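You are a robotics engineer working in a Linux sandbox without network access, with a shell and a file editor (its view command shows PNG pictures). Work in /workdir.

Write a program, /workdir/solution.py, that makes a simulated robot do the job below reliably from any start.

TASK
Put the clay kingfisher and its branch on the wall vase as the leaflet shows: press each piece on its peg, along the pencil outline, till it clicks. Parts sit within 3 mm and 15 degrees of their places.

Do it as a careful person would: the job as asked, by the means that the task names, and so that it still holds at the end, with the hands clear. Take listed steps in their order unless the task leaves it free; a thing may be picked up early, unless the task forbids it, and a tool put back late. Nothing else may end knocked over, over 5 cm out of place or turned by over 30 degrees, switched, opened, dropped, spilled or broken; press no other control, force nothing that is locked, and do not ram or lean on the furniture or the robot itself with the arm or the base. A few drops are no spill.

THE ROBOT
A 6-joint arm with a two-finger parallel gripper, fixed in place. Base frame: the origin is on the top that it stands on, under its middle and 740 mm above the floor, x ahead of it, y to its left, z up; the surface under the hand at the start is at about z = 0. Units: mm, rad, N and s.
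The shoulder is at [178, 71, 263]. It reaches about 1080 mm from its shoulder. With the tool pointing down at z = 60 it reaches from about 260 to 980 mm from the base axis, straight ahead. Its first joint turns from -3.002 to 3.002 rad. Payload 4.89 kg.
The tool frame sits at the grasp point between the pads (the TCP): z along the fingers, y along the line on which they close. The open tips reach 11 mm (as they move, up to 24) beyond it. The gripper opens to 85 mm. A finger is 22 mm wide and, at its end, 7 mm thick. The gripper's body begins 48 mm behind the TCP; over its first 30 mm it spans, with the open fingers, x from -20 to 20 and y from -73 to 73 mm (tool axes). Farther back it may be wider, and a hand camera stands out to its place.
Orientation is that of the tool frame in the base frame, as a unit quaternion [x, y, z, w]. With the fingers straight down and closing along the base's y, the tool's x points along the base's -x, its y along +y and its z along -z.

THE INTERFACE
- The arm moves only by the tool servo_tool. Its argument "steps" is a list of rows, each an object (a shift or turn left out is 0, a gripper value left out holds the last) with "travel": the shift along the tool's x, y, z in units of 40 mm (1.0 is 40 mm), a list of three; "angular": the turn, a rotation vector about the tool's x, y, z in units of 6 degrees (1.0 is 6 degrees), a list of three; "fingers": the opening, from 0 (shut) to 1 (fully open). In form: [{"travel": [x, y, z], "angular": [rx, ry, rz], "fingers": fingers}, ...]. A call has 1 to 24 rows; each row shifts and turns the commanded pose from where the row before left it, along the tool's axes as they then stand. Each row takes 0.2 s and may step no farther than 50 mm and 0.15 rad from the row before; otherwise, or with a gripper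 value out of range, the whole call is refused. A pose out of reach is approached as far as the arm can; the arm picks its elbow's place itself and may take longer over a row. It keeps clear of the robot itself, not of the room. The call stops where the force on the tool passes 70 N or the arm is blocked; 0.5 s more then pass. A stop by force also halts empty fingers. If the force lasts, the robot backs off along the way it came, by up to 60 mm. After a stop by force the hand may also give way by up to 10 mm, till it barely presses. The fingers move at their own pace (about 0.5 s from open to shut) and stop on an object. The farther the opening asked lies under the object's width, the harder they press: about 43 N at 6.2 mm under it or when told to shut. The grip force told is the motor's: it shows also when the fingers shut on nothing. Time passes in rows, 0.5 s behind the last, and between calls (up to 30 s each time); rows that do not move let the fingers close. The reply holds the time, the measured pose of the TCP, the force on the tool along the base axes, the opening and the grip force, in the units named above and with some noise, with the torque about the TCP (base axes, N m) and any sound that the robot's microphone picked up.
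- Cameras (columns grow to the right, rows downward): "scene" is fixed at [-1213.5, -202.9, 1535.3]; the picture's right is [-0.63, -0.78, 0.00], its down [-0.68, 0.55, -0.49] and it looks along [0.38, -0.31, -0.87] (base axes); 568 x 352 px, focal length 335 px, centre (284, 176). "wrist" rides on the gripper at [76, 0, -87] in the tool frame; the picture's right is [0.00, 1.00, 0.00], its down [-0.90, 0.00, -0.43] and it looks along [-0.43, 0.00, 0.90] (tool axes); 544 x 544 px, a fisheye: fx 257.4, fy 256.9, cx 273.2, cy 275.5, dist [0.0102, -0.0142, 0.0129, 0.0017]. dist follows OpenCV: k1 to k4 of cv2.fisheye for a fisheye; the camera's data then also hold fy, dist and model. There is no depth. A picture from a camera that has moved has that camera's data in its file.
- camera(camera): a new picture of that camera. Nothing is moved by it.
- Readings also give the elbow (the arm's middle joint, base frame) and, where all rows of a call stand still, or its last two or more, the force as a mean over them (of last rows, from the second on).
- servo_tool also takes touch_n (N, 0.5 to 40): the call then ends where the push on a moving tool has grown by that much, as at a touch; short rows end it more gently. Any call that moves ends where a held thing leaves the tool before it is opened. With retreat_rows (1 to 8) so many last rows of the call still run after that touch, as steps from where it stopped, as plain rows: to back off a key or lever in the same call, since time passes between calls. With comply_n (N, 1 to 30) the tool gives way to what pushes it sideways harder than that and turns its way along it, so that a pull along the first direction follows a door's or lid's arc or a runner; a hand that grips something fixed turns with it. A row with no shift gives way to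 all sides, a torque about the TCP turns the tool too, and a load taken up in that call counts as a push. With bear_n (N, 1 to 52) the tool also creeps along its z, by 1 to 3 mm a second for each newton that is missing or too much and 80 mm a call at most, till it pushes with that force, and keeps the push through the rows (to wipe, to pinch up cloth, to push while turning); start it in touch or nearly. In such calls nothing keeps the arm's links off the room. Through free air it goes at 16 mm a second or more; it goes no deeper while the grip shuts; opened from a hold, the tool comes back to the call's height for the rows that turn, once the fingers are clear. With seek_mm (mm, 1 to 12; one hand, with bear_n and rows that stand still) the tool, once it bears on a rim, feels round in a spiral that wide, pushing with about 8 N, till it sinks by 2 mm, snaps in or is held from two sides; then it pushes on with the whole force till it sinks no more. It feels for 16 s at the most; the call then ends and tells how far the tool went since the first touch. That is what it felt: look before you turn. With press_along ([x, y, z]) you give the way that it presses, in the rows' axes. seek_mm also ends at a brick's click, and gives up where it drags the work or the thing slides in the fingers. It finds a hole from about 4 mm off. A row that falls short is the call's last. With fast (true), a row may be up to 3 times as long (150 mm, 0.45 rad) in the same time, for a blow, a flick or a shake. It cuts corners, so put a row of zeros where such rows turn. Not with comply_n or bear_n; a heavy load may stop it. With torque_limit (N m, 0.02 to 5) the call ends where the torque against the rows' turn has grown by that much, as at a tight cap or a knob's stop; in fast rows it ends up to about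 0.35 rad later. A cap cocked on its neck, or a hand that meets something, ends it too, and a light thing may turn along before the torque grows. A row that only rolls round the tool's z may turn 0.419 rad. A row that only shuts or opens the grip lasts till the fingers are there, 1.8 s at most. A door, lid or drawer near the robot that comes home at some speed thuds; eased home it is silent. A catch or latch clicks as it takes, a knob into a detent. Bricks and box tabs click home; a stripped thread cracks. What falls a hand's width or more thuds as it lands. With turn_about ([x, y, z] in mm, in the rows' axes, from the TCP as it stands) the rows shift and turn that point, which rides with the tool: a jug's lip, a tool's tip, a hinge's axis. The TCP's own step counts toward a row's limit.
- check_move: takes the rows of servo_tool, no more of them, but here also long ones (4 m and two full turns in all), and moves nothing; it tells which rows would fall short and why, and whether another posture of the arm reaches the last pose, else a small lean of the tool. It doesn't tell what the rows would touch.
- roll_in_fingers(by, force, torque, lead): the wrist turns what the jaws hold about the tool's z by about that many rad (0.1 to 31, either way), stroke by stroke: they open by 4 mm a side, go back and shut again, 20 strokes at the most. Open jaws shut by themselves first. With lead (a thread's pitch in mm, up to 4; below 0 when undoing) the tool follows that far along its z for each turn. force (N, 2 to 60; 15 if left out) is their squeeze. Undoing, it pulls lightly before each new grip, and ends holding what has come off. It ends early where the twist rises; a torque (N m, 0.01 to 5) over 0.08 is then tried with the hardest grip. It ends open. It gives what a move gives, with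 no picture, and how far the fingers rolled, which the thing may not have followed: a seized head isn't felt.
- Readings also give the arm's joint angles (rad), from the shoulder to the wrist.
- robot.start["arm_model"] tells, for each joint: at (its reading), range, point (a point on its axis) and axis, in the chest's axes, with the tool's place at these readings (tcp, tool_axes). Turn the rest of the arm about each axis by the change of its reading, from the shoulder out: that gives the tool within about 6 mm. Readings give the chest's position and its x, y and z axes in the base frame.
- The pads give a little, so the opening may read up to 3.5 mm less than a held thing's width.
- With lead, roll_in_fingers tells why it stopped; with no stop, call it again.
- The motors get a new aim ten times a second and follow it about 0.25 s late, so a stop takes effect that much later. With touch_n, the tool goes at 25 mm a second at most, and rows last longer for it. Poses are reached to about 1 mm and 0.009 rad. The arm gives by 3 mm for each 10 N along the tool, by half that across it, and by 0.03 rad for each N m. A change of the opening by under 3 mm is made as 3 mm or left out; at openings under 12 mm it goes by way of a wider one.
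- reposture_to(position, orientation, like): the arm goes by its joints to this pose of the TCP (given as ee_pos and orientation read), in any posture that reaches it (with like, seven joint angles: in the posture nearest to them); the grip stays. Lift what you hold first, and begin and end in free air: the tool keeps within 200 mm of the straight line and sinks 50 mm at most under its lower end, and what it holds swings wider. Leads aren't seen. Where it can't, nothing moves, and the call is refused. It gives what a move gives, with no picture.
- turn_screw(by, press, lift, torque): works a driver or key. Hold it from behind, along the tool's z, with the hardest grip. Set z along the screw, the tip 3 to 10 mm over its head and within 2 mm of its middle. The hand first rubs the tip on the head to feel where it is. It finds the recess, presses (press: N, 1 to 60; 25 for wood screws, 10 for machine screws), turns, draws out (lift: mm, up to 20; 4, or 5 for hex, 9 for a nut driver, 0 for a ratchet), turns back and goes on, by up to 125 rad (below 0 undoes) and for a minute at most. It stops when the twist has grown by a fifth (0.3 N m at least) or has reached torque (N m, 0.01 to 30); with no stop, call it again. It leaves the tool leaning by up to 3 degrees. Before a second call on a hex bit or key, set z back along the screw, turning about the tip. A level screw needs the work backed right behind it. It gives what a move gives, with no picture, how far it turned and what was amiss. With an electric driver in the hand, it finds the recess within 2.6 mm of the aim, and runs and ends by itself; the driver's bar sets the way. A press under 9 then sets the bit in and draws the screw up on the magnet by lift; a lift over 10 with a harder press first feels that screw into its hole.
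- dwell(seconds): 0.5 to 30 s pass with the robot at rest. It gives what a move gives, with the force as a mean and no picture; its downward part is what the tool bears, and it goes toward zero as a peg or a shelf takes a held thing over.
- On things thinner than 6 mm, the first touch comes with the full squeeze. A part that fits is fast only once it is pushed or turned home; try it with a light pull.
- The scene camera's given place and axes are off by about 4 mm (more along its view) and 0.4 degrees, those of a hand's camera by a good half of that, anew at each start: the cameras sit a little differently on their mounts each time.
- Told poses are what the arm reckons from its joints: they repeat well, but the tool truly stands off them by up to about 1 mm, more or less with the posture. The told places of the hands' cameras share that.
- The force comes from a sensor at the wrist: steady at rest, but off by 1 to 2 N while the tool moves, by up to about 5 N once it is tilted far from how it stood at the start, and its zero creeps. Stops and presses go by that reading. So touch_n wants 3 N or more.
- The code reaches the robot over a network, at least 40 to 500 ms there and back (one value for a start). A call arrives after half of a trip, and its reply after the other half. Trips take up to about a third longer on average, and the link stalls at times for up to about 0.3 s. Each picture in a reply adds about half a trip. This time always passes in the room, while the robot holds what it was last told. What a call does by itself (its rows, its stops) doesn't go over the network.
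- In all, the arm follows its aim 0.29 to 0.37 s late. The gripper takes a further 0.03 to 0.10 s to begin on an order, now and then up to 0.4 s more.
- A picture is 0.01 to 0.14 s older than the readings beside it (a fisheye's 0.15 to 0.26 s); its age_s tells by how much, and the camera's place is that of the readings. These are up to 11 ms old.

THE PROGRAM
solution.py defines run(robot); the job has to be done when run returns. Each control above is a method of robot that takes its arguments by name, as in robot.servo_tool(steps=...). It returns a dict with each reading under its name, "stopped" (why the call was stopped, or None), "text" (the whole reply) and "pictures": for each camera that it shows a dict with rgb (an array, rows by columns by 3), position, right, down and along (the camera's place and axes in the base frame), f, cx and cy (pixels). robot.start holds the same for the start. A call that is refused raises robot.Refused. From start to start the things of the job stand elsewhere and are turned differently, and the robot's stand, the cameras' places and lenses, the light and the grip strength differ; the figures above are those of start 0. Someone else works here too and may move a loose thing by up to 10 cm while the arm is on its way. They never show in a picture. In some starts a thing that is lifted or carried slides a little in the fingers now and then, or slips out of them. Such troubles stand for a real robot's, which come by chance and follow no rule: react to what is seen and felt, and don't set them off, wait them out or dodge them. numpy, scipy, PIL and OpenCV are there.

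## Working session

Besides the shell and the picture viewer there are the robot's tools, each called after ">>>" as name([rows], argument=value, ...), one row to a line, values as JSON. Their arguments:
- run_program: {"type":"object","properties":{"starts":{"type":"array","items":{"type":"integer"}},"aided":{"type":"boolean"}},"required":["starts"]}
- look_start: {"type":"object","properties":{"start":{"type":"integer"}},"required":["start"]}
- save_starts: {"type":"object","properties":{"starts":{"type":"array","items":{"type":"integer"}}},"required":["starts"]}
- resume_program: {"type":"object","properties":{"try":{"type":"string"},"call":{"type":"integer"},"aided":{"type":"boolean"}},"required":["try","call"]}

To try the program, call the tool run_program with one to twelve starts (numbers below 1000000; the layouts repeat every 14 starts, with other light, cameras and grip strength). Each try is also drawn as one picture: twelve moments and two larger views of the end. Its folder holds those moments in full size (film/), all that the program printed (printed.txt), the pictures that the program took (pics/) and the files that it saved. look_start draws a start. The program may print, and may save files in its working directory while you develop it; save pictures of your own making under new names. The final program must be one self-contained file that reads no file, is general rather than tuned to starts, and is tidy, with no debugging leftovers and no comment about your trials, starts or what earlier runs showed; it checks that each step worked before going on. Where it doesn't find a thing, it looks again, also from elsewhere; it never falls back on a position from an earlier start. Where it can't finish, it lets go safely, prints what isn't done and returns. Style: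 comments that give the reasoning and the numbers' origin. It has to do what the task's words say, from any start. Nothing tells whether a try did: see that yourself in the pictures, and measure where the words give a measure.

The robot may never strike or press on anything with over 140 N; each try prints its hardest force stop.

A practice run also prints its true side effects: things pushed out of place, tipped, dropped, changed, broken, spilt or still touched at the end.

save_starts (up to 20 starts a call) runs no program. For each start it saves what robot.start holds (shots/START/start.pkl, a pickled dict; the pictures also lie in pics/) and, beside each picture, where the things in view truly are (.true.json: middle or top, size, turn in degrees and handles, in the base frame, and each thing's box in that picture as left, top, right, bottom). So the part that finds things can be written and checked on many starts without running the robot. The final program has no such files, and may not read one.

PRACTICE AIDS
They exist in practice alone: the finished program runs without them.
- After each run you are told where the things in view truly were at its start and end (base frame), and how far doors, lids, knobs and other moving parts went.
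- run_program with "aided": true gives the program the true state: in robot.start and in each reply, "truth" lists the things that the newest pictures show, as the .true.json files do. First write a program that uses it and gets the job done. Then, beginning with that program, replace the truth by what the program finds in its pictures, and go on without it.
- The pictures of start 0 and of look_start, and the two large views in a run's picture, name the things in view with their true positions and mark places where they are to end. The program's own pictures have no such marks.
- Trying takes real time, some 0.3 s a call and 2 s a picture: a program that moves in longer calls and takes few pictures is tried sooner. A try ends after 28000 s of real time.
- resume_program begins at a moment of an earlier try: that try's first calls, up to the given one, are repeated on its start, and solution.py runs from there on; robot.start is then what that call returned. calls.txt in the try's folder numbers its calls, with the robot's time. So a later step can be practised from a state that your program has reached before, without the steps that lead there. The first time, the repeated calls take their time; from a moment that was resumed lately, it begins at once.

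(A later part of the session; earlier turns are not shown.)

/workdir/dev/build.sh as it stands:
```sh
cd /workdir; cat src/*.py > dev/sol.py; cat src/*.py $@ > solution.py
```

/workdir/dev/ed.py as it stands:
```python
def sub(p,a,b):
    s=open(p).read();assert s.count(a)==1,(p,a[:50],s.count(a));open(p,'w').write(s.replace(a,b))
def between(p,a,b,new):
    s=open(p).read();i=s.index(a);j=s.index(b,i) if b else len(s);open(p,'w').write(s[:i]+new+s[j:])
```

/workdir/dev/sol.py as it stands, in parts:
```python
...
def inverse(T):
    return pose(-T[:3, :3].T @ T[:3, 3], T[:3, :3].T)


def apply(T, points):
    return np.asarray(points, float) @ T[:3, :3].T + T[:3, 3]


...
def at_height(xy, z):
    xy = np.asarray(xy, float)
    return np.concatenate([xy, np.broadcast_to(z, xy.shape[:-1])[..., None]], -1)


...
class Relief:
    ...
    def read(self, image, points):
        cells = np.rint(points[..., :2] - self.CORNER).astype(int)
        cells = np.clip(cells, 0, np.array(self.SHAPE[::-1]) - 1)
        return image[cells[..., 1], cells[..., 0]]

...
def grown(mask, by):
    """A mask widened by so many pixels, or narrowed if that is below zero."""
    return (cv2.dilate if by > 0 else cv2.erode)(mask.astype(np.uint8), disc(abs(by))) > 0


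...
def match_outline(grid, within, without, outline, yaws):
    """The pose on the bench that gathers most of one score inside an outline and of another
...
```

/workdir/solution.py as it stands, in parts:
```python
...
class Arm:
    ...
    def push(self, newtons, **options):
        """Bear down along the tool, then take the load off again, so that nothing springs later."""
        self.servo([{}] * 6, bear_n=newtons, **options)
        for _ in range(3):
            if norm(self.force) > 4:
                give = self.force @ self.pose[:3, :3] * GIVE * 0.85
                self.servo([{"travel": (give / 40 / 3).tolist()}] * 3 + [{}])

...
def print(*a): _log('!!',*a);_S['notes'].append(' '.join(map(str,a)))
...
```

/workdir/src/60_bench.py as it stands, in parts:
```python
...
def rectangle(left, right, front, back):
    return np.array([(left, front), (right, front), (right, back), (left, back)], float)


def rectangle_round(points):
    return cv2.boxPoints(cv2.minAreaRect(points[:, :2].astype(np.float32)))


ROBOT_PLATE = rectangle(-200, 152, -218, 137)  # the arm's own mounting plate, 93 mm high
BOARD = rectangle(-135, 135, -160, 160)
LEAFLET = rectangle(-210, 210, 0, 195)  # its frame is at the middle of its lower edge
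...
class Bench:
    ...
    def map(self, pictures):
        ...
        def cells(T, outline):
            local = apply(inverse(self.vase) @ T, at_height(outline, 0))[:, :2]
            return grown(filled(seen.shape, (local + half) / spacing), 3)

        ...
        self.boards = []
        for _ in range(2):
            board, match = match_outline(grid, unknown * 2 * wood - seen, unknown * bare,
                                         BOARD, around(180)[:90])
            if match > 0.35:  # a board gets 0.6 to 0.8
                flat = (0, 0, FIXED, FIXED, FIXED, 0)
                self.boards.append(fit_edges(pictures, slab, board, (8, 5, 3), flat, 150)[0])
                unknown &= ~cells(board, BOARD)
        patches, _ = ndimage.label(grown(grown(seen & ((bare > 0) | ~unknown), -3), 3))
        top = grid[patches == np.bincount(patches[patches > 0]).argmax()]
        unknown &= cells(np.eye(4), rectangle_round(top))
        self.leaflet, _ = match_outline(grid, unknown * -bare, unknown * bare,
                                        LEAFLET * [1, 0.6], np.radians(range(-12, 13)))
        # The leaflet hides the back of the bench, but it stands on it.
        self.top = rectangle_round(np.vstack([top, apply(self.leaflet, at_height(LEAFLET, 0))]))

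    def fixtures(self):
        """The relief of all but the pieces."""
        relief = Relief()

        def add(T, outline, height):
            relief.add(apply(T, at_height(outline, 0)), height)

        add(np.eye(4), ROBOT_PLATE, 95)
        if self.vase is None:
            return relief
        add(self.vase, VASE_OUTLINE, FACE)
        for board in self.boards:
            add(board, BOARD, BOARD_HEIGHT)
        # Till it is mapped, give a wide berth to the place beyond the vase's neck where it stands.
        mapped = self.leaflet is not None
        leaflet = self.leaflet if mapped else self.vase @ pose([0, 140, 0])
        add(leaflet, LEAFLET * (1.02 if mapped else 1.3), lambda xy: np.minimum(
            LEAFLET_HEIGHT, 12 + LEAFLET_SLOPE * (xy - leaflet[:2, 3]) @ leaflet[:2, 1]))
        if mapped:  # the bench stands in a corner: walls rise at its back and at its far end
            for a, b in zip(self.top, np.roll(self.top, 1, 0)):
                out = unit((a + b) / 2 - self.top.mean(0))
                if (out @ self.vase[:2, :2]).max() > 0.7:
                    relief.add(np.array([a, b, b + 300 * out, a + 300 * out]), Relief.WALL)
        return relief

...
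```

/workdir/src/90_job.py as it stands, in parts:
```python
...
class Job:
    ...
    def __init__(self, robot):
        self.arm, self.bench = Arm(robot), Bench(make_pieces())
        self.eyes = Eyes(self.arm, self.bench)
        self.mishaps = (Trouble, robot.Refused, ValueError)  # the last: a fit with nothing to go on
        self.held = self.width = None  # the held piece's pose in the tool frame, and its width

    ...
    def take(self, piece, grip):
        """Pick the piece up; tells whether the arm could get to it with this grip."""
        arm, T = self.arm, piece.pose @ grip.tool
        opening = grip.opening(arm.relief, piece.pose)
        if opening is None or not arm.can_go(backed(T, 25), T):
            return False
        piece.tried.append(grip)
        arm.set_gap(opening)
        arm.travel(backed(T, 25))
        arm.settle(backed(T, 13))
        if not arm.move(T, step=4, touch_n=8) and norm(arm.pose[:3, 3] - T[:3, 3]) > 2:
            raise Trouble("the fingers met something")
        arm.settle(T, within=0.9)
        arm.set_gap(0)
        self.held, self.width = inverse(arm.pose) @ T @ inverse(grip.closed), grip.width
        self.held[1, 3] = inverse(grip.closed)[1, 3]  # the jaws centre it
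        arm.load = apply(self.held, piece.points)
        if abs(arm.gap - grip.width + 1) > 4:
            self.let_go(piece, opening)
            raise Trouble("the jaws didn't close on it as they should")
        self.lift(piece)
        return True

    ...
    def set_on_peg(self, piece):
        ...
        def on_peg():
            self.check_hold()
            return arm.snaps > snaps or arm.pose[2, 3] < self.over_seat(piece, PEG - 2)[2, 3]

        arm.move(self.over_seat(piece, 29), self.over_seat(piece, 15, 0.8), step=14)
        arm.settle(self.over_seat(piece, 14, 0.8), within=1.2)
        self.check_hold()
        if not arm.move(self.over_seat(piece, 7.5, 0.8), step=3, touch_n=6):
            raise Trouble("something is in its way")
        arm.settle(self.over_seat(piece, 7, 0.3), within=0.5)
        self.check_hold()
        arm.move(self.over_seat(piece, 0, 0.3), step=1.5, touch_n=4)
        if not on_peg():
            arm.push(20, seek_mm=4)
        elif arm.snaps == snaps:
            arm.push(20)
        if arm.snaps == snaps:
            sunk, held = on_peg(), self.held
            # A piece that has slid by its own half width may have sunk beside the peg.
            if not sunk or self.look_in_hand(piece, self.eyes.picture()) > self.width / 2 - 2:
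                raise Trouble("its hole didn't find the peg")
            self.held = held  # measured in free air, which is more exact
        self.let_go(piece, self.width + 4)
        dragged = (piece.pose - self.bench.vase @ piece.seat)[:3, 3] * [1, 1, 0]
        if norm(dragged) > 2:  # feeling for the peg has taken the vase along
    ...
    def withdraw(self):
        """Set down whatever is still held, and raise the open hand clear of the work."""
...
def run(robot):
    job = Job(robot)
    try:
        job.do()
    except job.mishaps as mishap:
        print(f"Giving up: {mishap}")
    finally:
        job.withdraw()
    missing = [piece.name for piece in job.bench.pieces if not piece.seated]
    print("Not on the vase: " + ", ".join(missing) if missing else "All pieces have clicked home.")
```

View /tmp/o.png

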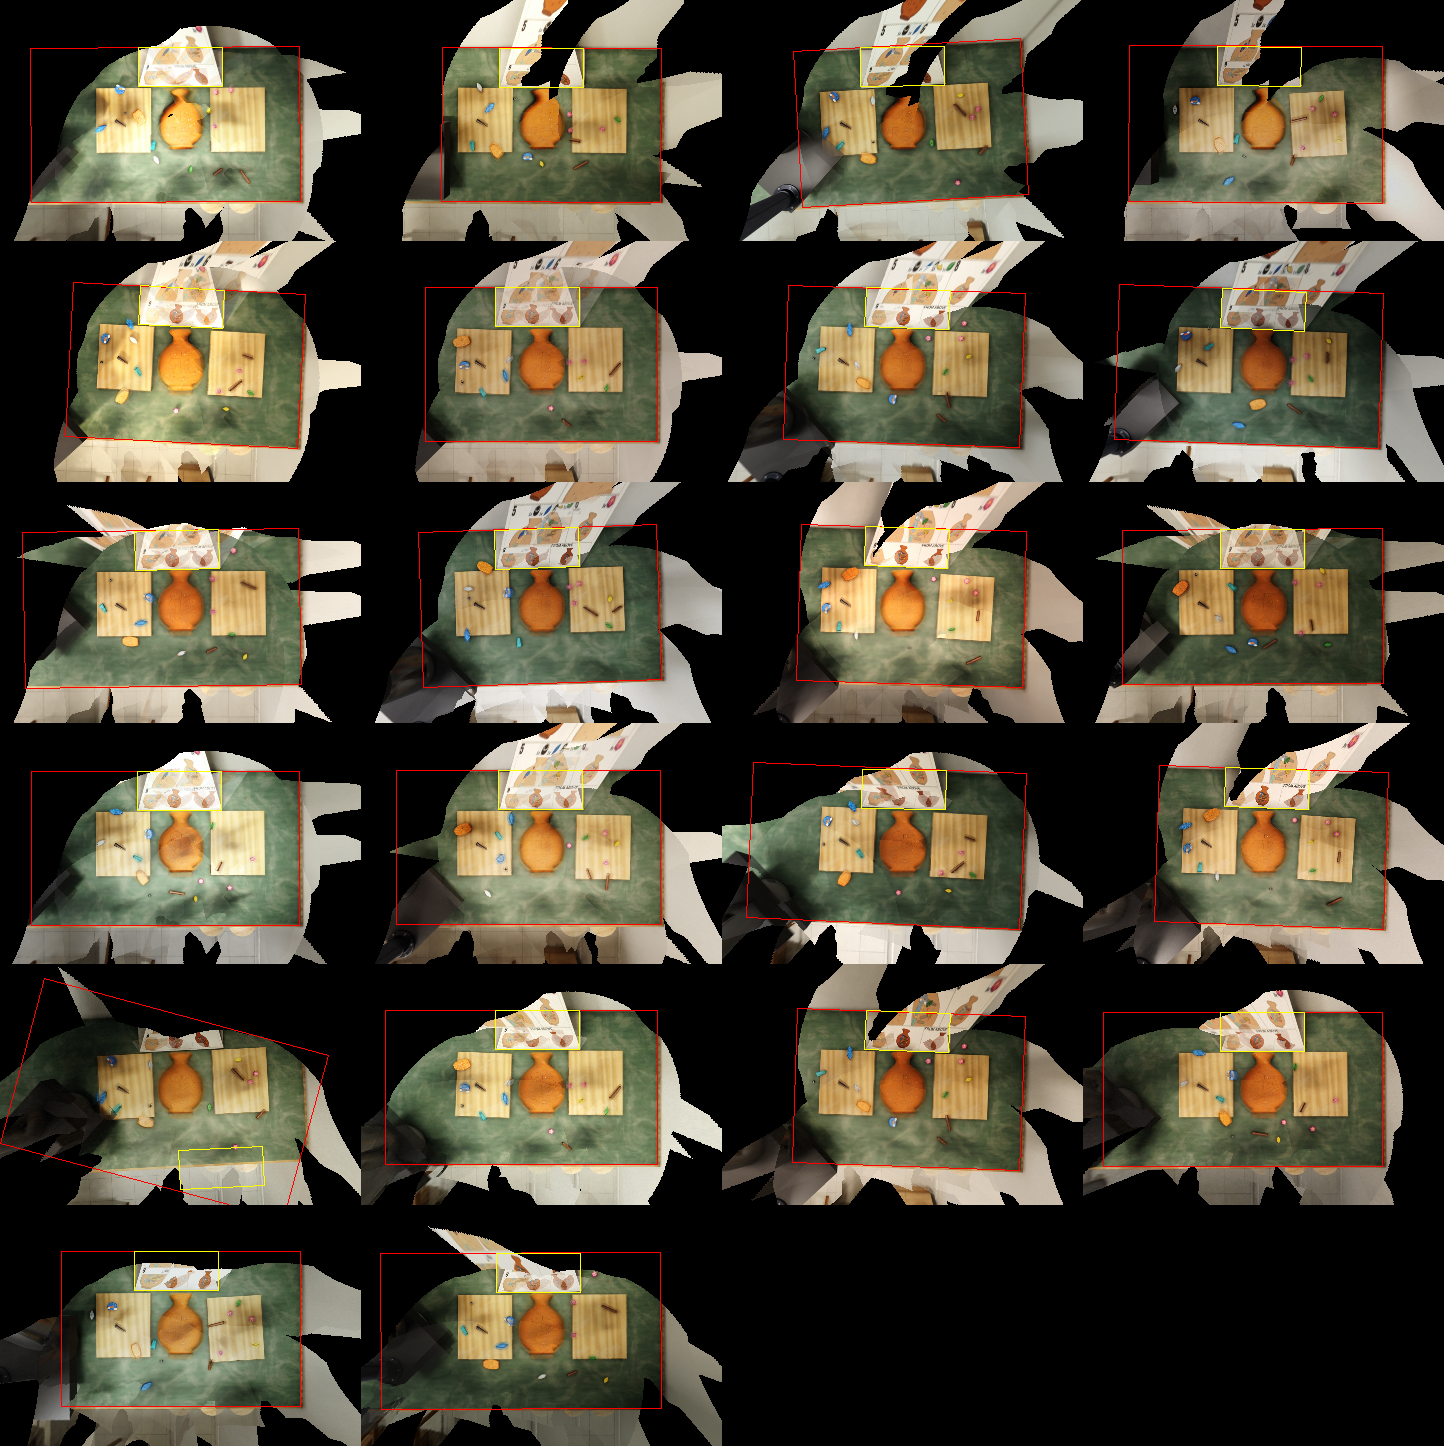

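```bash
cd /workdir && cat > /tmp/e.py <<'E'
import sys;sys.path.insert(0,'dev')
from ed import *
f='src/60_bench.py'
s=open(f).read()
a=s.index('        patches, _ = ndimage.label(grown(grown(seen');b=s.index('    def fixtures')
s=s[:a]+'''        beyond_neck = unknown & cells(self.vase, rectangle(-400, 400, 60, 360))
        self.leaflet, _ = match_outline(grid, beyond_neck * -bare, beyond_neck * bare,
                                        LEAFLET * [1, 0.6], np.radians(range(-12, 13)))
        self.top = self.edges_of(grid, grown(grown(seen & ((bare > 0) | ~unknown), -3), 3))

    def edges_of(self, grid, cells):
        """The bench top's corners, from the cells that look like it.

        The leaflet stands square at its back and the robot at its left. At the front and right,
        the median over all rows ignores dark bits of wall or floor that pass for bench.
        """
        patches, _ = ndimage.label(cells)
        apart = patches != np.bincount(patches[cells]).argmax()
        x, y, _ = (np.ma.array(c, mask=apart) for c in apply(inverse(self.leaflet), grid).transpose(2, 0, 1))
        left = min(x.min(), inverse(self.leaflet)[0, 3])
        top = rectangle(left, np.ma.median(x.max(1)), np.ma.median(y.min(0)), LEAFLET[:, 1].max())
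        return apply(self.leaflet, at_height(top, 0))[:, :2].astype(np.float32)

'''+s[b:]
a=s.index('def rectangle_round');b=s.index('ROBOT_PLATE =')
s=s[:a]+s[b:]
open(f,'w').write(s)
E
python3 /tmp/e.py; grep -n rectangle_round src/*.py; bash dev/build.sh dev/log.py; dev/py dev/t_map.py '01[0189]'
```

```text
14 0 2 [  0. 172.] -0.0 (array([ -0.,  93., 133.]), 0) [[-744, -404], [596, -404], [596, 367], [-744, 367]]
16 2 2 [  4. 168.] -0.0 (array([  1.,  97., 133.]), 0) [[-572, -404], [596, -404], [596, 363], [-572, 363]]
18 4 2 [  4. 176.] 1.0 [] [[-549, -402], [607, -381], [594, 381], [-563, 361]]
25 11 2 [-20. 176.] -1.0 (array([  3.,  97., 133.]), -1) [[-672, -393], [587, -415], [601, 360], [-659, 382]]
15 1 2 [  4. 176.] -3.0 (array([  3.,  98., 133.]), -2) [[-684, -363], [583, -429], [624, 339], [-643, 405]]
19 5 2 [-16. 176.] -0.0 (array([  2.,  97., 133.]), 0) [[-691, -396], [580, -396], [580, 371], [-691, 371]]
20 6 2 [ 24. 168.] -2.0 (array([  5.,  98., 133.]), -2) [[-593, -384], [585, -426], [612, 343], [-566, 384]]
24 10 2 [ -4. 164.] -3.0 (array([  2.,  98., 133.]), -2) [[-751, -367], [563, -436], [603, 327], [-711, 396]]
26 12 2 [-12. 168.] 1.0 (array([ -1.,  95., 133.]), 1) [[-773, -422], [602, -398], [589, 374], [-786, 350]]
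27 13 2 [-16. 176.] 2.0 (array([  2.,  94., 133.]), 2) [[-587, -419], [599, -378], [572, 392], [-614, 350]]
3 3 2 [ 20. 180.] -2.0 (array([ -1.,  94., 133.]), -2) [[-572, -382], [595, -423], [622, 354], [-545, 395]]
7 7 2 [ -4. 172.] 0.0 (array([  1.,  94., 133.]), 0) [[-704, -400], [588, -400], [588, 367], [-704, 367]]
8 8 2 [ -4. 168.] -0.0 (array([ -0.,  97., 133.]), 0) [[-744, -404], [596, -404], [596, 363], [-744, 363]]
9 9 2 [ -4. 172.] 0.0 (array([  5.,  94., 133.]), 0) [[-724, -404], [596, -404], [596, 367], [-724, 367]]
15 1 2 [  8. 180.] -1.0 (array([ -1.,  95., 133.]), -1) [[-808, -383], [594, -407], [608, 365], [-795, 389]]
19 5 2 [-16. 176.] -0.0 [] [[-776, -396], [580, -396], [580, 371], [-776, 371]]
24 10 2 [  0. 164.] -0.0 (array([  3.,  97., 133.]), -2) [[-716, -404], [580, -404], [580, 359], [-716, 359]]
26 12 2 [-12. 168.] 1.0 (array([  0.,  95., 133.]), 1) [[-800, -421], [602, -396], [589, 374], [-813, 349]]
29 1 2 [  8. 176.] -1.0 (array([  1.,  99., 133.]), -2) [[-769, -382], [592, -405], [605, 361], [-756, 384]]
31 3 2 [ 16. 180.] -2.0 (array([  3.,  95., 133.]), -2) [[-573, -382], [598, -423], [625, 354], [-545, 395]]
32 4 2 [  4. 172.] 3.0 [] [[-782, -443], [594, -371], [554, 396], [-822, 324]]
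33 5 2 [-16. 176.] 0.0 (array([  1.,  96., 133.]), 0) [[-776, -396], [580, -396], [580, 371], [-776, 371]]
34 6 2 [ 24. 168.] -2.0 (array([  4.,  98., 133.]), -2) [[-582, -384], [586, -425], [613, 343], [-555, 383]]
36 8 2 [ -4. 168.] 0.0 (array([  1.,  97., 133.]), 0) [[-800, -404], [592, -404], [592, 363], [-800, 363]]
39 11 2 [-20. 176.] -0.0 (array([  2.,  96., 133.]), -1) [[-624, -404], [596, -404], [596, 371], [-624, 371]]
40 12 2 [-12. 168.] 0.0 (array([ -0.,  95., 133.]), 1) [[-800, -412], [600, -412], [600, 363], [-800, 363]]
```

```bash
cd /workdir && for s in 29 31 32 33 34 36 39 40; do echo "== $s: $(grep -c seek_mm runs/019_start$s/log.txt)"; grep -E "^!!|push.*seek" runs/019_start$s/log.txt | cut -c1-140; done; grep -n -B14 "head: the fingers met" runs/019_start39/log.txt | cut -c1-170; grep -n -B9 "beak: the fingers met" runs/019_start39/log.txt | cut -c1-170
```

```text
== 29: 4
  push 20 {'seek_mm': 4} [ 0.5 -0.2  3.6] [-0. -0.  0.] -> [ 1.2 -1.2 -0.5] [-0.  0.  0.] 9
  push 20 {'seek_mm': 4} [-0.3 -0.1  3.2] [ 0.  0. -0.] -> [-0.3 -0.6 -0.2] [-0.  0. -1.] 10
!! All pieces have clicked home.
== 31: 0
!! All pieces have clicked home.
== 32: 4
  push 20 {'seek_mm': 4} [0.6 0.7 4. ] [ 0. -0.  0.] -> [0.6 1.4 0.7] [-0.  0.  0.] 6
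  push 20 {'seek_mm': 4} [-0.6 -0.1  3.4] [-0.  0.  0.] -> [-0.9 -0.4  0.2] [0. 0. 0.] 10
!! lower flower: it has slid in the fingers
!! upper flower: the fingers can't get at it
!! upper flower: the fingers can't get at it
!! upper flower: the fingers can't get at it
!! Not on the vase: upper flower
== 33: 4
  push 20 {'seek_mm': 4} [0.1 0.1 4. ] [-0.  0.  0.] -> [-1.  -0.8  0.1] [-0. -0.  0.] 10
  push 20 {'seek_mm': 4} [0.2 0.1 3.1] [ 0. -0.  0.] -> [-8.4 -3.5  1. ] [-0. -0.  0.] 10
!! All pieces have clicked home.
== 34: 2
!! wing: it has slid in the fingers
  push 20 {'seek_mm': 4} [0.1 0.2 3.2] [-0. -0. -0.] -> [-0.5  0.5 -0.1] [ 1.  1. -0.] 9
!! All pieces have clicked home.
== 36: 0
!! fish: the jaws didn't close on it as they should
!! All pieces have clicked home.
== 39: 4
!! head: the fingers met something
!! beak: the fingers met something
  push 20 {'seek_mm': 4} [-0.5 -0.6  3.3] [-0. -0.  0.] -> [-1.1 -1.   0.2] [ 0. -0. -0.] 10
  push 20 {'seek_mm': 4} [ 0.3 -0.3  3.6] [-0. -0.  0.] -> [ 0.6 -1.6 -0.2] [ 0. -0.  0.] 14
!! All pieces have clicked home.
== 40: 2
!! lower flower: it has slid in the fingers
  push 20 {'seek_mm': 4} [-0.   0.2  4.2] [ 0.  0. -0.] -> [ 0.1  1.9 -0.3] [-0.  0.  1.] 13
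!! All pieces have clicked home.
104-measure head
105-      200.4 2  [598.3  57.1  95.5] F [-1. -1. -1.] gap 84.8  
106-      206.0 20  [247.2 233.7  79.8] F [ 0. -1. -2.] gap 84.8  
107-    pic 21 False
108-      209.4 7  [318.9 234.3  62.7] F [-0. -0. -0.] gap 84.8  
109-    pic 22 False
110-      214.2 12  [239.6 266.1  46.2] F [ 1. -0. -2.] gap 84.8  
111-    pic 23 False
112-  merit 0.81 [0.82, 0.77, 0.79]
113-  located [285.  168.7  18. ] tilt 0 yaw -0 ('err', array([ 0.1, -0.4, -2. ]), 0, 0.0)
114-      217.2 2  [239.6 266.1  46.2] F [ 1. -0. -2.] gap 60.8  
115-      221.1 15  [284.7 168.1  59.7] F [-1. -1. -2.] gap 60.8  
116-      223.0 5  [284.  167.5  48.6] F [-0. -0. -1.] gap 60.8  
117-      224.5 6 {'touch_n': 8} [284.5 167.5  45.4] F [ 0. -1. -1.] gap 60.8 ["out of reach, approached as far as the arm can: row 3 (row 3: the arm would meet the robot
118:!! head: the fingers met something
268-  located [322.7  62.1  18. ] tilt 0 yaw -30 ('err', array([-0.7,  0.2,  0. ]), 0, -30.0)
269-move_to_better_place beak
270-      478.9 2  [352.6  37.1  63.2] F [ 0. -1. -1.] gap 75.2  
271-      481.6 9  [324.2  59.1  57.4] F [ 1. -0. -1.] gap 75.2  
272-      483.5 5  [323.1  58.3  45. ] F [ 0.  0. -1.] gap 75.2  
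273-      484.9 3  [323.7  58.7  45. ] F [-0.  0. -1.] gap 75.2  
274-      486.4 3  [324.4  58.4  46.1] F [-0. -0. -1.] gap 75.2  
275-      487.9 3  [323.   58.3  46.2] F [ 0. -0. -1.] gap 75.2  
276-      489.6 6 {'touch_n': 8} [322.8  57.7  38. ] F [ 0.  0. -1.] gap 75.2 ["out of reach, approached as far as the arm can: row 4 (row 4: the arm would meet the robot
277:!! beak: the fingers met something
```

```bash
cd /workdir && cat src/40_edges.py src/50_pieces.py
```

```text
# ---------------------------------------------------------------- fitting convex things to edges

FIXED = 1e4  # a stiffness that no edges overcome


def contour(picture, points, count):
    """Points on a convex thing's silhouette, and its outward normals square to the line of sight.

    Half of them are spread by length and half by bend, so that a long thing's ends count too.
    """
    sight = points - picture.pose[:3, 3]
    ahead = unit(sight.mean(0))
    right = unit(np.cross(picture.pose[:3, 1], ahead))
    flat = sight @ np.c_[right, np.cross(ahead, right)] / (sight @ ahead)[:, None]
    ring = hull_of(1000 * flat)
    corners = points[np.r_[ring, ring[0]]]
    run_length = np.r_[0, np.cumsum(norm(np.diff(flat[np.r_[ring, ring[0]]], axis=0)))]
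    s = np.linspace(0, run_length[-1], 200, endpoint=False)
    even = np.stack([np.interp(s, run_length, c) for c in corners.T], -1)
    normals = unit(np.cross(np.roll(even, -1, 0) - np.roll(even, 1, 0), even - picture.pose[:3, 3]))
    bend = ndimage.uniform_filter1d(norm(normals - np.roll(normals, 1, 0)), 15, mode="wrap")
    share = np.cumsum(bend / bend.sum() + 1 / len(s)) / 2
    chosen = np.searchsorted(share, (np.arange(count) + 0.5) / count)
    return even[chosen], normals[chosen]


def edge_offsets(picture, points, normals, reach):
    """Which silhouette points show, how far out their edges lie, and how plain these are (0 to 1)."""
    step = norm(points.mean(0) - picture.pose[:3, 3]) / picture.focal[0] / 2  # half a pixel
    size = 2 * int(np.ceil(reach / step)) + 1
    across = (np.arange(size + 14) - size // 2 - 4) * step
    strips = picture.project(points[:, None] + across[:, None] * normals[:, None])
    rgb = ndimage.gaussian_filter(read_off(picture.rgb, strips), (0.7, 0.8, 0), mode="nearest")
    shade = shades(rgb)
    jump = norm(shade[:, 4:] - shade[:, :-4])
    jump = jump ** 2 / (jump ** 2 + 0.09 ** 2)  # grain and marbling stay well under 0.09
    # Shades tell which edges matter, but their logs are lopsided, so plain values place them.
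    slope = norm(rgb[:, 2:] - rgb[:, :-2])
    before, peak, after = (slope[:, i:i + size] for i in (2, 3, 4))
    plain = jump[:, 2:2 + size] * (peak >= before) * (peak >= after)
    # Patterns and highlights make edges too, but only the rim has calm ground outside it.
    unrest = jump[:, 7:7 + size] + jump[:, 10:]
    index = (plain - 0.3 * unrest - 0.25 * (across[4:4 + size] / reach) ** 2).argmax(1)
    before, peak, after, plain = (a[np.arange(len(a)), index] for a in (before, peak, after, plain))
    between = (after - before) / (2 * np.maximum(2 * peak - before - after, 1e-3))
    seen = read_off(picture.clear, strips[:, :size + 7]).min(1) > 0.5
    return seen, (across[index + 4] + np.clip(between, -1, 1) * step)[seen], plain[seen]


def fit_edges(pictures, points, T, reaches, stiffness=(0,) * 6, count=60):
    """The pose near T at which a convex thing's silhouettes lie on edges, and the share that do.

    stiffness holds back the shifts along and the turns about x, y and z; 1 weighs as much as
    one edge point. A seventh unknown takes up the swelling of things that are overexposed.
    """
    middle, stiffness = points.mean(0), np.r_[stiffness, 0.25 * count * len(pictures)]
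    lever, moved = norm(points - middle).mean(), np.zeros(7)
    for reach in reaches:
        centre, found = apply(T, middle), []
        for picture in pictures:
            rim, normals = contour(picture, apply(T, points), count)
            seen, offsets, plain = edge_offsets(picture, rim, normals, reach)
            slopes = np.c_[normals, np.cross(rim - centre, normals) / lever, np.ones(count)]
            found.append((slopes[seen], offsets, plain))
        slopes, offsets, plain = (np.concatenate(part) for part in zip(*found))
        change = np.zeros(7)
        for scale in (0.8, 0.4, 0.25, 0.25):
            trust = plain / (1 + ((offsets - slopes @ change) / (scale * reach)) ** 2)
            change = np.linalg.solve(slopes.T * trust @ slopes + np.diag(stiffness + 0.1),
                                     slopes.T * trust @ offsets - stiffness * moved)
        moved[:6] += change[:6]
        T = pose(centre + change[:3], change[3:6] / lever) @ shifted(T, -centre)
    agreement = plain / (1 + ((offsets - slopes @ change) / (0.35 * reach)) ** 2)
    return T, agreement.sum() / max(len(agreement), count / 3)


# ---------------------------------------------------------------- recognising pieces

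# The pieces' median tints in the hand camera.
TINTS = {"orange": (0.42, 0.85), "blue": (-0.55, -0.38), "teal": (-0.8, 0.0), "black": (0.15, 0.1),
         "brown": (0.52, 0.42), "yellow": (0.13, 1.25), "green": (-0.64, 0.8), "pink": (0.6, -0.25),
         "white": (0.01, 0.01)}


def likeness(rgb, colour):
    """From 0 to 1; glare may wash a colour out to about half, and shade deepen it as much."""
    tint, own = np.stack(tints(rgb), -1), np.array(TINTS[colour])
    nearest = np.clip(tint @ own / (own @ own), 0.55, 1.5)[..., None] * own
    return np.exp(-(norm(tint - nearest) / (0.17 + 0.15 * norm(nearest))) ** 2)


def likely_pixels(picture, piece, others):
    """Pixels amid many edges of the piece's colour, each with a weight; lone lines count little."""
    patches = ndimage.minimum_filter(likeness(cv2.blur(picture.rgb, (3, 3)), piece.colour), 3)
    for other in others:
        if other.colour == piece.colour and other.pose is not None and picture.faces(other.centre):
            patches *= ~picture.covered_by(apply(other.pose, other.points))
    edges = picture.edges * ndimage.maximum_filter(patches, 7) * picture.unhidden(5)
    size = 0.55 * piece.radius * picture.focal[0] / picture.pose[2, 3]
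    total, cosine, sine = (cv2.GaussianBlur(a, (0, 0), size) for a in (abs(edges), edges.real, edges.imag))
    promise = total - 0.4 * np.hypot(cosine, sine)
    peaks = (promise == ndimage.maximum_filter(promise, int(2 * size) + 1)) & (promise > 0.015)
    return list(zip(promise[peaks], np.argwhere(peaks)[:, ::-1]))


def rim_pixels(picture, piece, T):
    """Pixels on the piece's silhouette, and the factors that make edges along it real and positive."""
    rim, normals = contour(picture, apply(T, piece.points), 48)
    pixels = picture.project(rim)
    return pixels, (unit(picture.project(rim + 0.1 * normals) - pixels) @ [1, -1j]) ** 2


def match_piece(picture, piece, ground, roll, reach):
    """Where the piece fits best near a point of the ground, if rolled so about its long axis."""
    scale = picture.focal[0] / norm(ground - picture.pose[:3, 3])
    reach = int(reach * scale)
    stride = 1 + (reach > 25)
    padded = np.pad(picture.edges * picture.clear, 200 + reach)
    windows = np.lib.stride_tricks.sliding_window_view(padded, (2 * reach + 1,) * 2)
    rolled = pose(turn=roll * np.cross(piece.across, UP)) @ pose(-piece.middle)
    centre = ground - apply(rolled, piece.points)[:, 2].min() * UP
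    best = (None, -np.inf)
    for yaw in around(int(max(16, 1.2 * piece.radius * max(scale, 1)))):
        T = pose(centre, yaw * UP) @ rolled
        pixels, factors = rim_pixels(picture, piece, T)
        columns, rows = np.clip(np.rint(pixels).astype(int) + 200, 0, len(windows) - 1).T
        score = np.tensordot(factors, windows[rows, columns, ::stride, ::stride], 1).real
        if score.max() > best[1]:
            shift = np.array(np.unravel_index(score.argmax(), score.shape))[::-1] * stride - reach
            there = picture.on_level(picture.project(centre) + shift, centre[2])
            best = (shifted(T, there - centre), score.max())
    return best[0]


def presence(picture, piece, T):
    """How plainly the piece shows at T, up to 1: in its colour, and with an edge all the way round."""
    covered = picture.covered_by(apply(T, piece.points))
    colour = likeness(picture.rgb[covered], piece.colour).sum() / max(1, covered.sum())
    pixels, factors = rim_pixels(picture, piece, T)
    edges = ndimage.map_coordinates(picture.edges * picture.clear, pixels.T[::-1], order=1)
    support = ndimage.uniform_filter1d((edges * factors).real, 9, mode="wrap")
    return (support.mean() + support.min()) / 2 * ramp(colour, 0.1, 0.5)


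def spot_piece(picture, piece, ground):
    """The piece's rough pose near a point of the ground, and its presence; few lie on their sides."""
    pixel = norm(ground - picture.pose[:3, 3]) / picture.focal[0]
    fits = []
    for roll, weight in ((0, 1), (np.pi, 0.9), (np.pi / 2, 0.75), (-np.pi / 2, 0.75)):
        T = match_piece(picture, piece, ground, roll, piece.radius + 4)
        T, _ = fit_edges([picture], piece.points, T, pixel * np.array([4, 3, 2, 1.5]),
                         (0, 0, 3, 0.5, 0.5, 0))
        fits.append((T, weight * presence(picture, piece, T)))
    return max(fits, key=lambda fit: fit[1])


def hole_depth(pictures, T):
    """How much darker a piece's underside is at the hole's place than round it, as a log ratio."""
    rings = apply(T, heading(around(16)) * np.array([1.0, 3.6])[:, None, None])
    facing = min(pictures, key=lambda p: unit(p.pose[:3, 3] - T[:3, 3]) @ T[:3, 2])
    return np.diff(np.log(np.median(facing.at(rings).sum(-1), 1) + 20))[0]


def height_over_ground(piece, T):
    """Of the piece's lowest point, over the nearest of the levels that it could lie on."""
    lowest = apply(T, piece.points)[:, 2].min()
    return min(lowest - np.add.outer([0, BOARD_HEIGHT, FACE, FACE + THICK], [0, THICK]).ravel(), key=abs)


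def fit_piece(pictures, piece, T):
    """The piece's pose near T, and its merit: about 0.7 if right and under 0.5 if wrong."""
    T, _ = fit_edges(pictures, piece.points, T, (6, 4, 3, 2, 1.5, 1.2))
    # Each picture is off by some 0.3 mm of its own, as much as tells a piece's ends apart.
    merit = np.mean([fit_edges([p], piece.points, T, (1.2, 0.9), (1, 1, 1, FIXED, FIXED, FIXED))[1]
                     for p in pictures])
    # Both faces cast much the same silhouette, but the wrong one floats or sinks by 3 mm.
    # The right one seems to sink by 0.7 mm, into its own shadow.
    merit -= 0.15 * ramp(abs(height_over_ground(piece, T) + 0.7), 0.7, 3)
    if T[2, 2] < -0.5:
        hole = 0.3 if piece.colour == "black" else ramp(hole_depth(pictures, T), 0.15, 0.55)
        merit += 0.25 * (hole - 0.5)
    return T, merit


def measure_piece(pictures, piece, ground):
    """The piece's pose and its merit from close pictures, whichever way it lies."""
    along = np.cross(piece.across, UP)
    fits = [fit_piece(pictures, piece, match_piece(pictures[0], piece, ground, roll, 12))
            for roll in around(8)]
    best = max(fits, key=lambda fit: fit[1])
    # What is easily mistaken: its ends, its faces, and which way it leans.
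    turns = [np.pi * UP] + [by * axis for by in (np.pi, 0.35, -0.35) for axis in (along, piece.across)]
    for _ in range(3):
        fits = [fit_piece(pictures, piece, best[0] @ pose(piece.middle, turn) @ pose(-piece.middle))
                for turn in turns]
        merit, best = best[1], max(fits + [best], key=lambda fit: fit[1])
        if best[1] < merit + 0.02:
            break
    return best


def at_rest(pictures, piece, T, relief):
    """The pose set on the ground, and level if it nearly is or if there is nothing to lean on."""
    rim = apply(T, at_height(along_outline(piece.outline, 2)[0], 0))
    ground = relief.under(rim[:, None] + 6 * heading(around(8)))
    even = ground.min() == ground.max() <= BOARD_HEIGHT
    if np.ptp(rim[:, 2]) < min(PEG - 0.5, piece.radius / 2) or (even and abs(T[2, 2]) > 0.9):
        centre, normal = apply(T, piece.middle), T[:3, 2] * np.sign(T[2, 2])
        T = pose(centre, turn_between(normal, UP)) @ shifted(T, -centre)
        T, _ = fit_edges(pictures, piece.points, T, (1.5, 1.2), (0, 0, 0, FIXED, FIXED, 0))
    height = height_over_ground(piece, T)
    return shifted(T, -height * UP) if abs(height) < 3 else T
```

```bash
cd /workdir && sed -n 117p runs/019_start39/log.txt | cut -c80-500; sed -n 119,150p runs/019_start39/log.txt | grep -v pic | cut -c1-130; grep -B7 -A8 "8.4 -3.5" runs/019_start33/log.txt | cut -c1-260; grep -h "  push 20" runs/019_start*/log.txt | sed 's/.*20 \({.*}\)\? *\[\([^]]*\)\].*->.*/\2/' | awk '{printf "%.0f\n",$3*2}' | sort -n | uniq -c | tr '\n' ';'
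```

```text
 of reach, approached as far as the arm can: row 3 (row 3: the arm would meet the robot's body; short by 3.0 mm and 0.0 rad)"] 
recover head
      226.2 4  [284.6 167.5  45.4] F [ 1. -1. -1.] gap 60.8  
      228.3 6  [284.5 167.6  70. ] F [-0. -1. -2.] gap 60.8  
mount head
locate head
measure head
      229.8 2  [284.4 167.5  69.9] F [-0. -1. -2.] gap 84.8  
      233.2 9  [247.6 234.7  80.9] F [ 1. -1. -2.] gap 84.8  
      236.5 7  [318.8 234.7  62.8] F [-0. -0. -1.] gap 84.8  
      243.5 24  [323.1 162.8  63.1] F [ 0. -0. -1.] gap 84.8  
  merit 0.82 [0.83, 0.75, 0.84]
  located [285.1 168.6  18. ] tilt 0 yaw -0 ('err', array([ 0.2, -0.6, -2. ]), 0, 0.0)
move_to_better_place head
      248.8 2  [323.  162.8  63.1] F [ 0. -1. -1.] gap 60.8  
      254.4 23  [431.6 189.9  60.8] F [ 0. -1. -1.] gap 60.8  
      259.9 23  [284.5 171.4  60.6] F [ 0. -0. -1.] gap 60.8  
      261.8 5  [283.9 171.1  47.9] F [ 0. -0. -1.] gap 60.8  
      263.9 6 {'touch_n': 8} [284.3 170.3  35.2] F [ 0. -0. -1.] gap 60.8  
      266.0 2  [284.3 170.3  35.4] F [ 0. -0. -1.] gap 46.8  
      267.8 4  [284.4 170.1  55.1] F [-0. -1. -2.] gap 46.8  
  took width 47.0 gap 46.8 hold 0.94 tilt 4 held [ 0.1 -0.6 23.5] [-125. -125.    4.]
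  inhand 0.47550797016761026 [0.76 0.76 0.32 0.16 0.47] [-0.2  0.4  0. ] [-0. -0. -0.]
lay_down head
      273.7 21  [533.9  75.8 100.7] F [-1. -1. -1.] gap 46.8  
      278.6 20  [ 601.4 -146.1   39.4] F [ 1. -1. -1.] gap 46.8  
      280.9 7 {'touch_n': 5} [ 601.6 -146.2   23.4] F [-0. -1.  1.] gap 46.8  
      282.4 2  [ 601.6 -146.3   23.4] F [ 0. -1. -0.] gap 56.8  
      284.7 7  [ 599.4 -145.6   50.6] F [ 0. -0. -2.] gap 56.8  
      817.0 3  [ 617.  -269.2   78.5] F [0. 0. 0.] gap 23.5  
      818.4 3  [ 618.1 -270.2   78.2] F [ 0. -0.  0.] gap 23.5  
      820.1 7 {'touch_n': 4} [ 617.9 -269.9   74.8] F [-0.  1. -0.] gap 23.5  stopped in row 5: the force on the tool changed by as much as was aske
      834.4 6 {'bear_n': 20, 'seek_mm': 4} [ 609.2 -266.4   72.5] F [-2. -7.  8.] gap 23.5 ['the tool went since the first touch: [-8.6, 3.5, 0.0]'] 
      835.9 4  [ 609.3 -266.5   72.6] F [-0. -4.  4.] gap 23.5  
      837.5 4  [ 609.3 -266.1   72.7] F [ 1. -4.  2.] gap 23.5  
      839.0 4  [ 609.3 -266.1   72.7] F [ 1. -3.  3.] gap 23.5  
  push 20 {'seek_mm': 4} [0.2 0.1 3.1] [ 0. -0.  0.] -> [-8.4 -3.5  1. ] [-0. -0.  0.] 10
    pic 69 False
  inhand 1.0600956465019138 [0.62 0.41 0.34 0.33 0.36] [-0.3 -1.   0. ] [-0. -1.  0.]
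      840.6 2  [ 609.3 -265.3   71.8] F [ 0. -0.  0.] gap 27.5  
      842.5 6  [ 610.1 -264.9  100.1] F [-0.  0. -0.] gap 27.5  
press_home left flower
      843.8 2  [ 610.1 -264.9  100.1] F [-0.  0. -0.] gap 0.0  
      845.6 5  [ 608.5 -265.4   91.1] F [1. 0. 0.] gap 0.0  
      847.7 8 {'touch_n': 4} [ 609.5 -265.3   82.5] F [0. 0. 1.] gap 0.0  stopped in row 8: the force on the tool changed by as much as was aske
      3 0;     19 1;     40 2;     24 3;      7 4;      6 5;      5 6;      4 7;      3 8;
```

```bash
cd /workdir && cat > /tmp/e.py <<'E'
import sys;sys.path.insert(0,'dev')
from ed import *
f='src/90_job.py'
sub(f,'''        if not on_peg():
            arm.push(20, seek_mm=4)
''','''        if not on_peg():
            arm.push(8)  # it may only be rubbing on the peg, and then feeling round would drag the vase
        if not on_peg():
            arm.push(20, seek_mm=4)
''')
sub(f,'"the fingers met something"','"the fingers were stopped short of it"')
sub(f,'''        self.mishaps = (Trouble, robot.Refused, ValueError)  # the last: a fit with nothing to go on
''','''        # The last three come from fits to a picture that shows nothing to go on.
        self.mishaps = (Trouble, robot.Refused, ValueError, IndexError, cv2.error)
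''')
sub(f,'''    except job.mishaps as mishap:
        print(f"Giving up: {mishap}")
    finally:
        job.withdraw()
''','''    except Exception as error:  # whatever it is, the hand has to let go safely
        print(f"Giving up: {error}")
    job.withdraw()
''')
E
python3 /tmp/e.py; bash dev/build.sh; awk 'length>100' solution.py | wc -l;  awk 'length>104' solution.py | wc -l; grep -n '.\{101,\}' src/*.py | cut -c1-170; python3 -m pyflakes solution.py 2>&1 | head
```

```text
54
22
src/10_kit.py:165:        self.skin = self.rings(along_outline(self.outline, 1)[0], profile + [(z, 1) for z in range(1, 8)])
src/10_kit.py:174:        return np.vstack([at_height(size * outline + (1 - size) * self.middle[:2], z) for z, size in profile])
src/20_arm.py:90:    return (norm(np.moveaxis(np.indices((2 * radius + 1,) * 2), 0, -1) - radius) < radius + 0.5).astype(np.uint8)
src/20_arm.py:169:        """How far the hand could sink. All but the fingers keep 7 mm spare beside and 3 mm below."""
src/20_arm.py:283:            self.relief.add(self.pose[:3, 3] + 40 * heading(around(12)), self.pose[2, 3])  # keep off here
src/30_camera.py:232:        sightings = [measure_lines(*view, points, normals, reach) for view in zip(pictures, bare, apparent)]
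src/40_edges.py:28:    """Which silhouette points show, how far out their edges lie, and how plain these are (0 to 1)."""
src/50_pieces.py:24:    total, cosine, sine = (cv2.GaussianBlur(a, (0, 0), size) for a in (abs(edges), edges.real, edges.imag))
src/50_pieces.py:31:    """Pixels on the piece's silhouette, and the factors that make edges along it real and positive."""
src/50_pieces.py:60:    """How plainly the piece shows at T, up to 1: in its colour, and with an edge all the way round."""
src/50_pieces.py:70:    """The piece's rough pose near a point of the ground, and its presence; few lie on their sides."""
src/50_pieces.py:91:    return min(lowest - np.add.outer([0, BOARD_HEIGHT, FACE, FACE + THICK], [0, THICK]).ravel(), key=abs)
src/50_pieces.py:116:    turns = [np.pi * UP] + [by * axis for by in (np.pi, 0.35, -0.35) for axis in (along, piece.across)]
src/60_bench.py:15:    weights = [(p.at(grid, p.unhidden(6)) > 0.99) / norm(grid - p.pose[:3, 3]) ** 4 for p in pictures]
src/60_bench.py:87:        x, y, _ = (np.ma.array(c, mask=apart) for c in apply(inverse(self.leaflet), grid).transpose(2, 0, 1))
src/60_bench.py:153:                if level in (0, BOARD_HEIGHT, FACE) and point[2] < level + THICK and self.inset(point) > 5:
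src/60_bench.py:162:        """How far to believe a sighting there: on top of another piece, it is mostly a part of that."""
src/60_bench.py:167:        return 1 if not others else 0.6 if piece.tried else 0  # only what was carried can fall there
src/60_bench.py:170:        """Give rough poses to those wanted pieces that show at least so plainly, the plainest first."""
src/60_bench.py:173:            leads = (lead for lead in self.leads(pictures, piece, ground) if self.credit(piece, lead[1]))
src/60_bench.py:181:            rated = [plain * self.credit(piece, apply(T, piece.middle)) for plain, piece, T in doubtful]
src/70_look.py:10:        self.mount = inverse(arm.pose) @ pose(told["position"], np.c_[told["right"], told["down"], told["along"]])
src/70_look.py:62:            lookout = pointing_down([*self.home[:2, 3], high], posture_of(self.home)[0] + np.pi + roll, pitch)
src/70_look.py:87:        """Note the vase's pose if its pencil lines show about where they should; tells if they do."""
src/70_look.py:89:        # Till it is calibrated, the camera may sit far enough off along its view to change the scale.
src/70_look.py:103:        """Learn the camera's mount and the vase's exact pose from all round; tells if that worked."""
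src/70_look.py:106:        for degrees, pitch in ((-90, 0.3), (-90, 0.9), (20, 0.3), (-40, 0), (-90, -0.3), (-140, 0.5),
src/70_look.py:125:                picture = self.look_at(place + share * (apply(bench.vase, [0, -150, 30]) - place), 260)
src/70_look.py:161:            if ground < FACE + 3 * THICK and (picture := self.look_at(here + (ground + THICK) * UP, 200)):
src/80_grips.py:4:PITCHES = np.radians([0, 4, -4, 15, -15, 30, -30, 45, -45, -55, 60, 70])  # beyond, the hand meets the bench
src/80_grips.py:60:    """Grips at several places along the piece, each as deep as the ground lets it be, with costs."""
src/80_grips.py:65:    offsets = {side * by for by in (0, 5, 8, 12, 18, 26) for side in (1, -1) if by < piece.radius + 6}
src/80_grips.py:67:        tips, slack = piece.middle + offset * along - 5 * up, slack * unit(lean) * min(norm(lean), 0.35)
src/80_grips.py:74:                    yield 3 * (1 - grip.hold) + abs(offset) / 40 + 2 * norm(slack) - spare / 10, grip
src/80_grips.py:86:            for cost, grip in sorted(deepest_grips(piece, relief, across, pitch), key=lambda pair: pair[0]):
src/80_grips.py:113:            height = max(lowest, (hand.fingers @ down[i]).max() + 1.2, (hand.rest @ down[i]).max() + 4.2)
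src/80_grips.py:116:            yield 3 * (1 - facing) + fall / 5 + 0.3 * abs(pitch) + max(0, heights[end] - 13), pitch, height
src/80_grips.py:135:    """Shifts along the ground that make a piece handier, the best first, with poses to make them in."""
src/90_job.py:58:        """Measure how the piece sits in the fingers; returns how many mm it is seen to have slid."""
src/90_job.py:80:        """Points of bare, level ground in easy reach, the roomiest and nearest to the vase first."""
src/90_job.py:99:            """The hand pitches best with its jaws square to the arm, and the next grip must be easy."""
src/90_job.py:102:            return abs(T[:3, 1] @ unit(T[:3, 3])) + 0.1 * abs(posture_of(T)[5]) + 2 * max(0, strain - 2.2)
src/90_job.py:104:        for (_, pitch, height), place in product(sorted(releases(piece, self.held, self.width)), places):
src/90_job.py:110:                        and hand.room(arm.relief, T) > -0.5 and arm.can_go(above, T, backed(T, 28))):
src/90_job.py:120:        """Lay a piece that leans, lies face down or is hard to reach where the next grip is easy."""
src/90_job.py:124:            repeats = sum(norm(turn_of(inverse(grip.tool) @ other.tool)) < 0.2 for other in piece.tried)
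src/90_job.py:133:        """Slide a piece that the jaws can't get round to a handier place, under the shut fingertips."""
src/90_job.py:144:                arm.move(shifted(arm.pose, shift), step=4, bear_n=7, press_along=(-T[2, :3]).tolist())
src/90_job.py:153:        """Ways to take a piece that lies so: the wrist's greatest roll, the piece's pose, the grip."""
src/90_job.py:157:                       for T, grip in product(poses, seating_grips(piece))), key=lambda option: option[0])
src/90_job.py:172:        return self.bench.vase @ shifted(piece.seat, aside * piece.aside + height * UP) @ inverse(self.held)
src/90_job.py:180:            arm.travel(self.over_seat(piece, 17 if piece.carrier else 29) @ pose([-40, 0, 0]), margin=8)
src/90_job.py:186:            vase, agreeing = track_vase(picture, bench.vase, bench.pieces, 10, 3, apply(arm.pose, arm.load))
src/90_job.py:208:            arm.push(8)  # it may only be rubbing on the peg, and then feeling round would drag the vase
python3.13: No module named pyflakes
```

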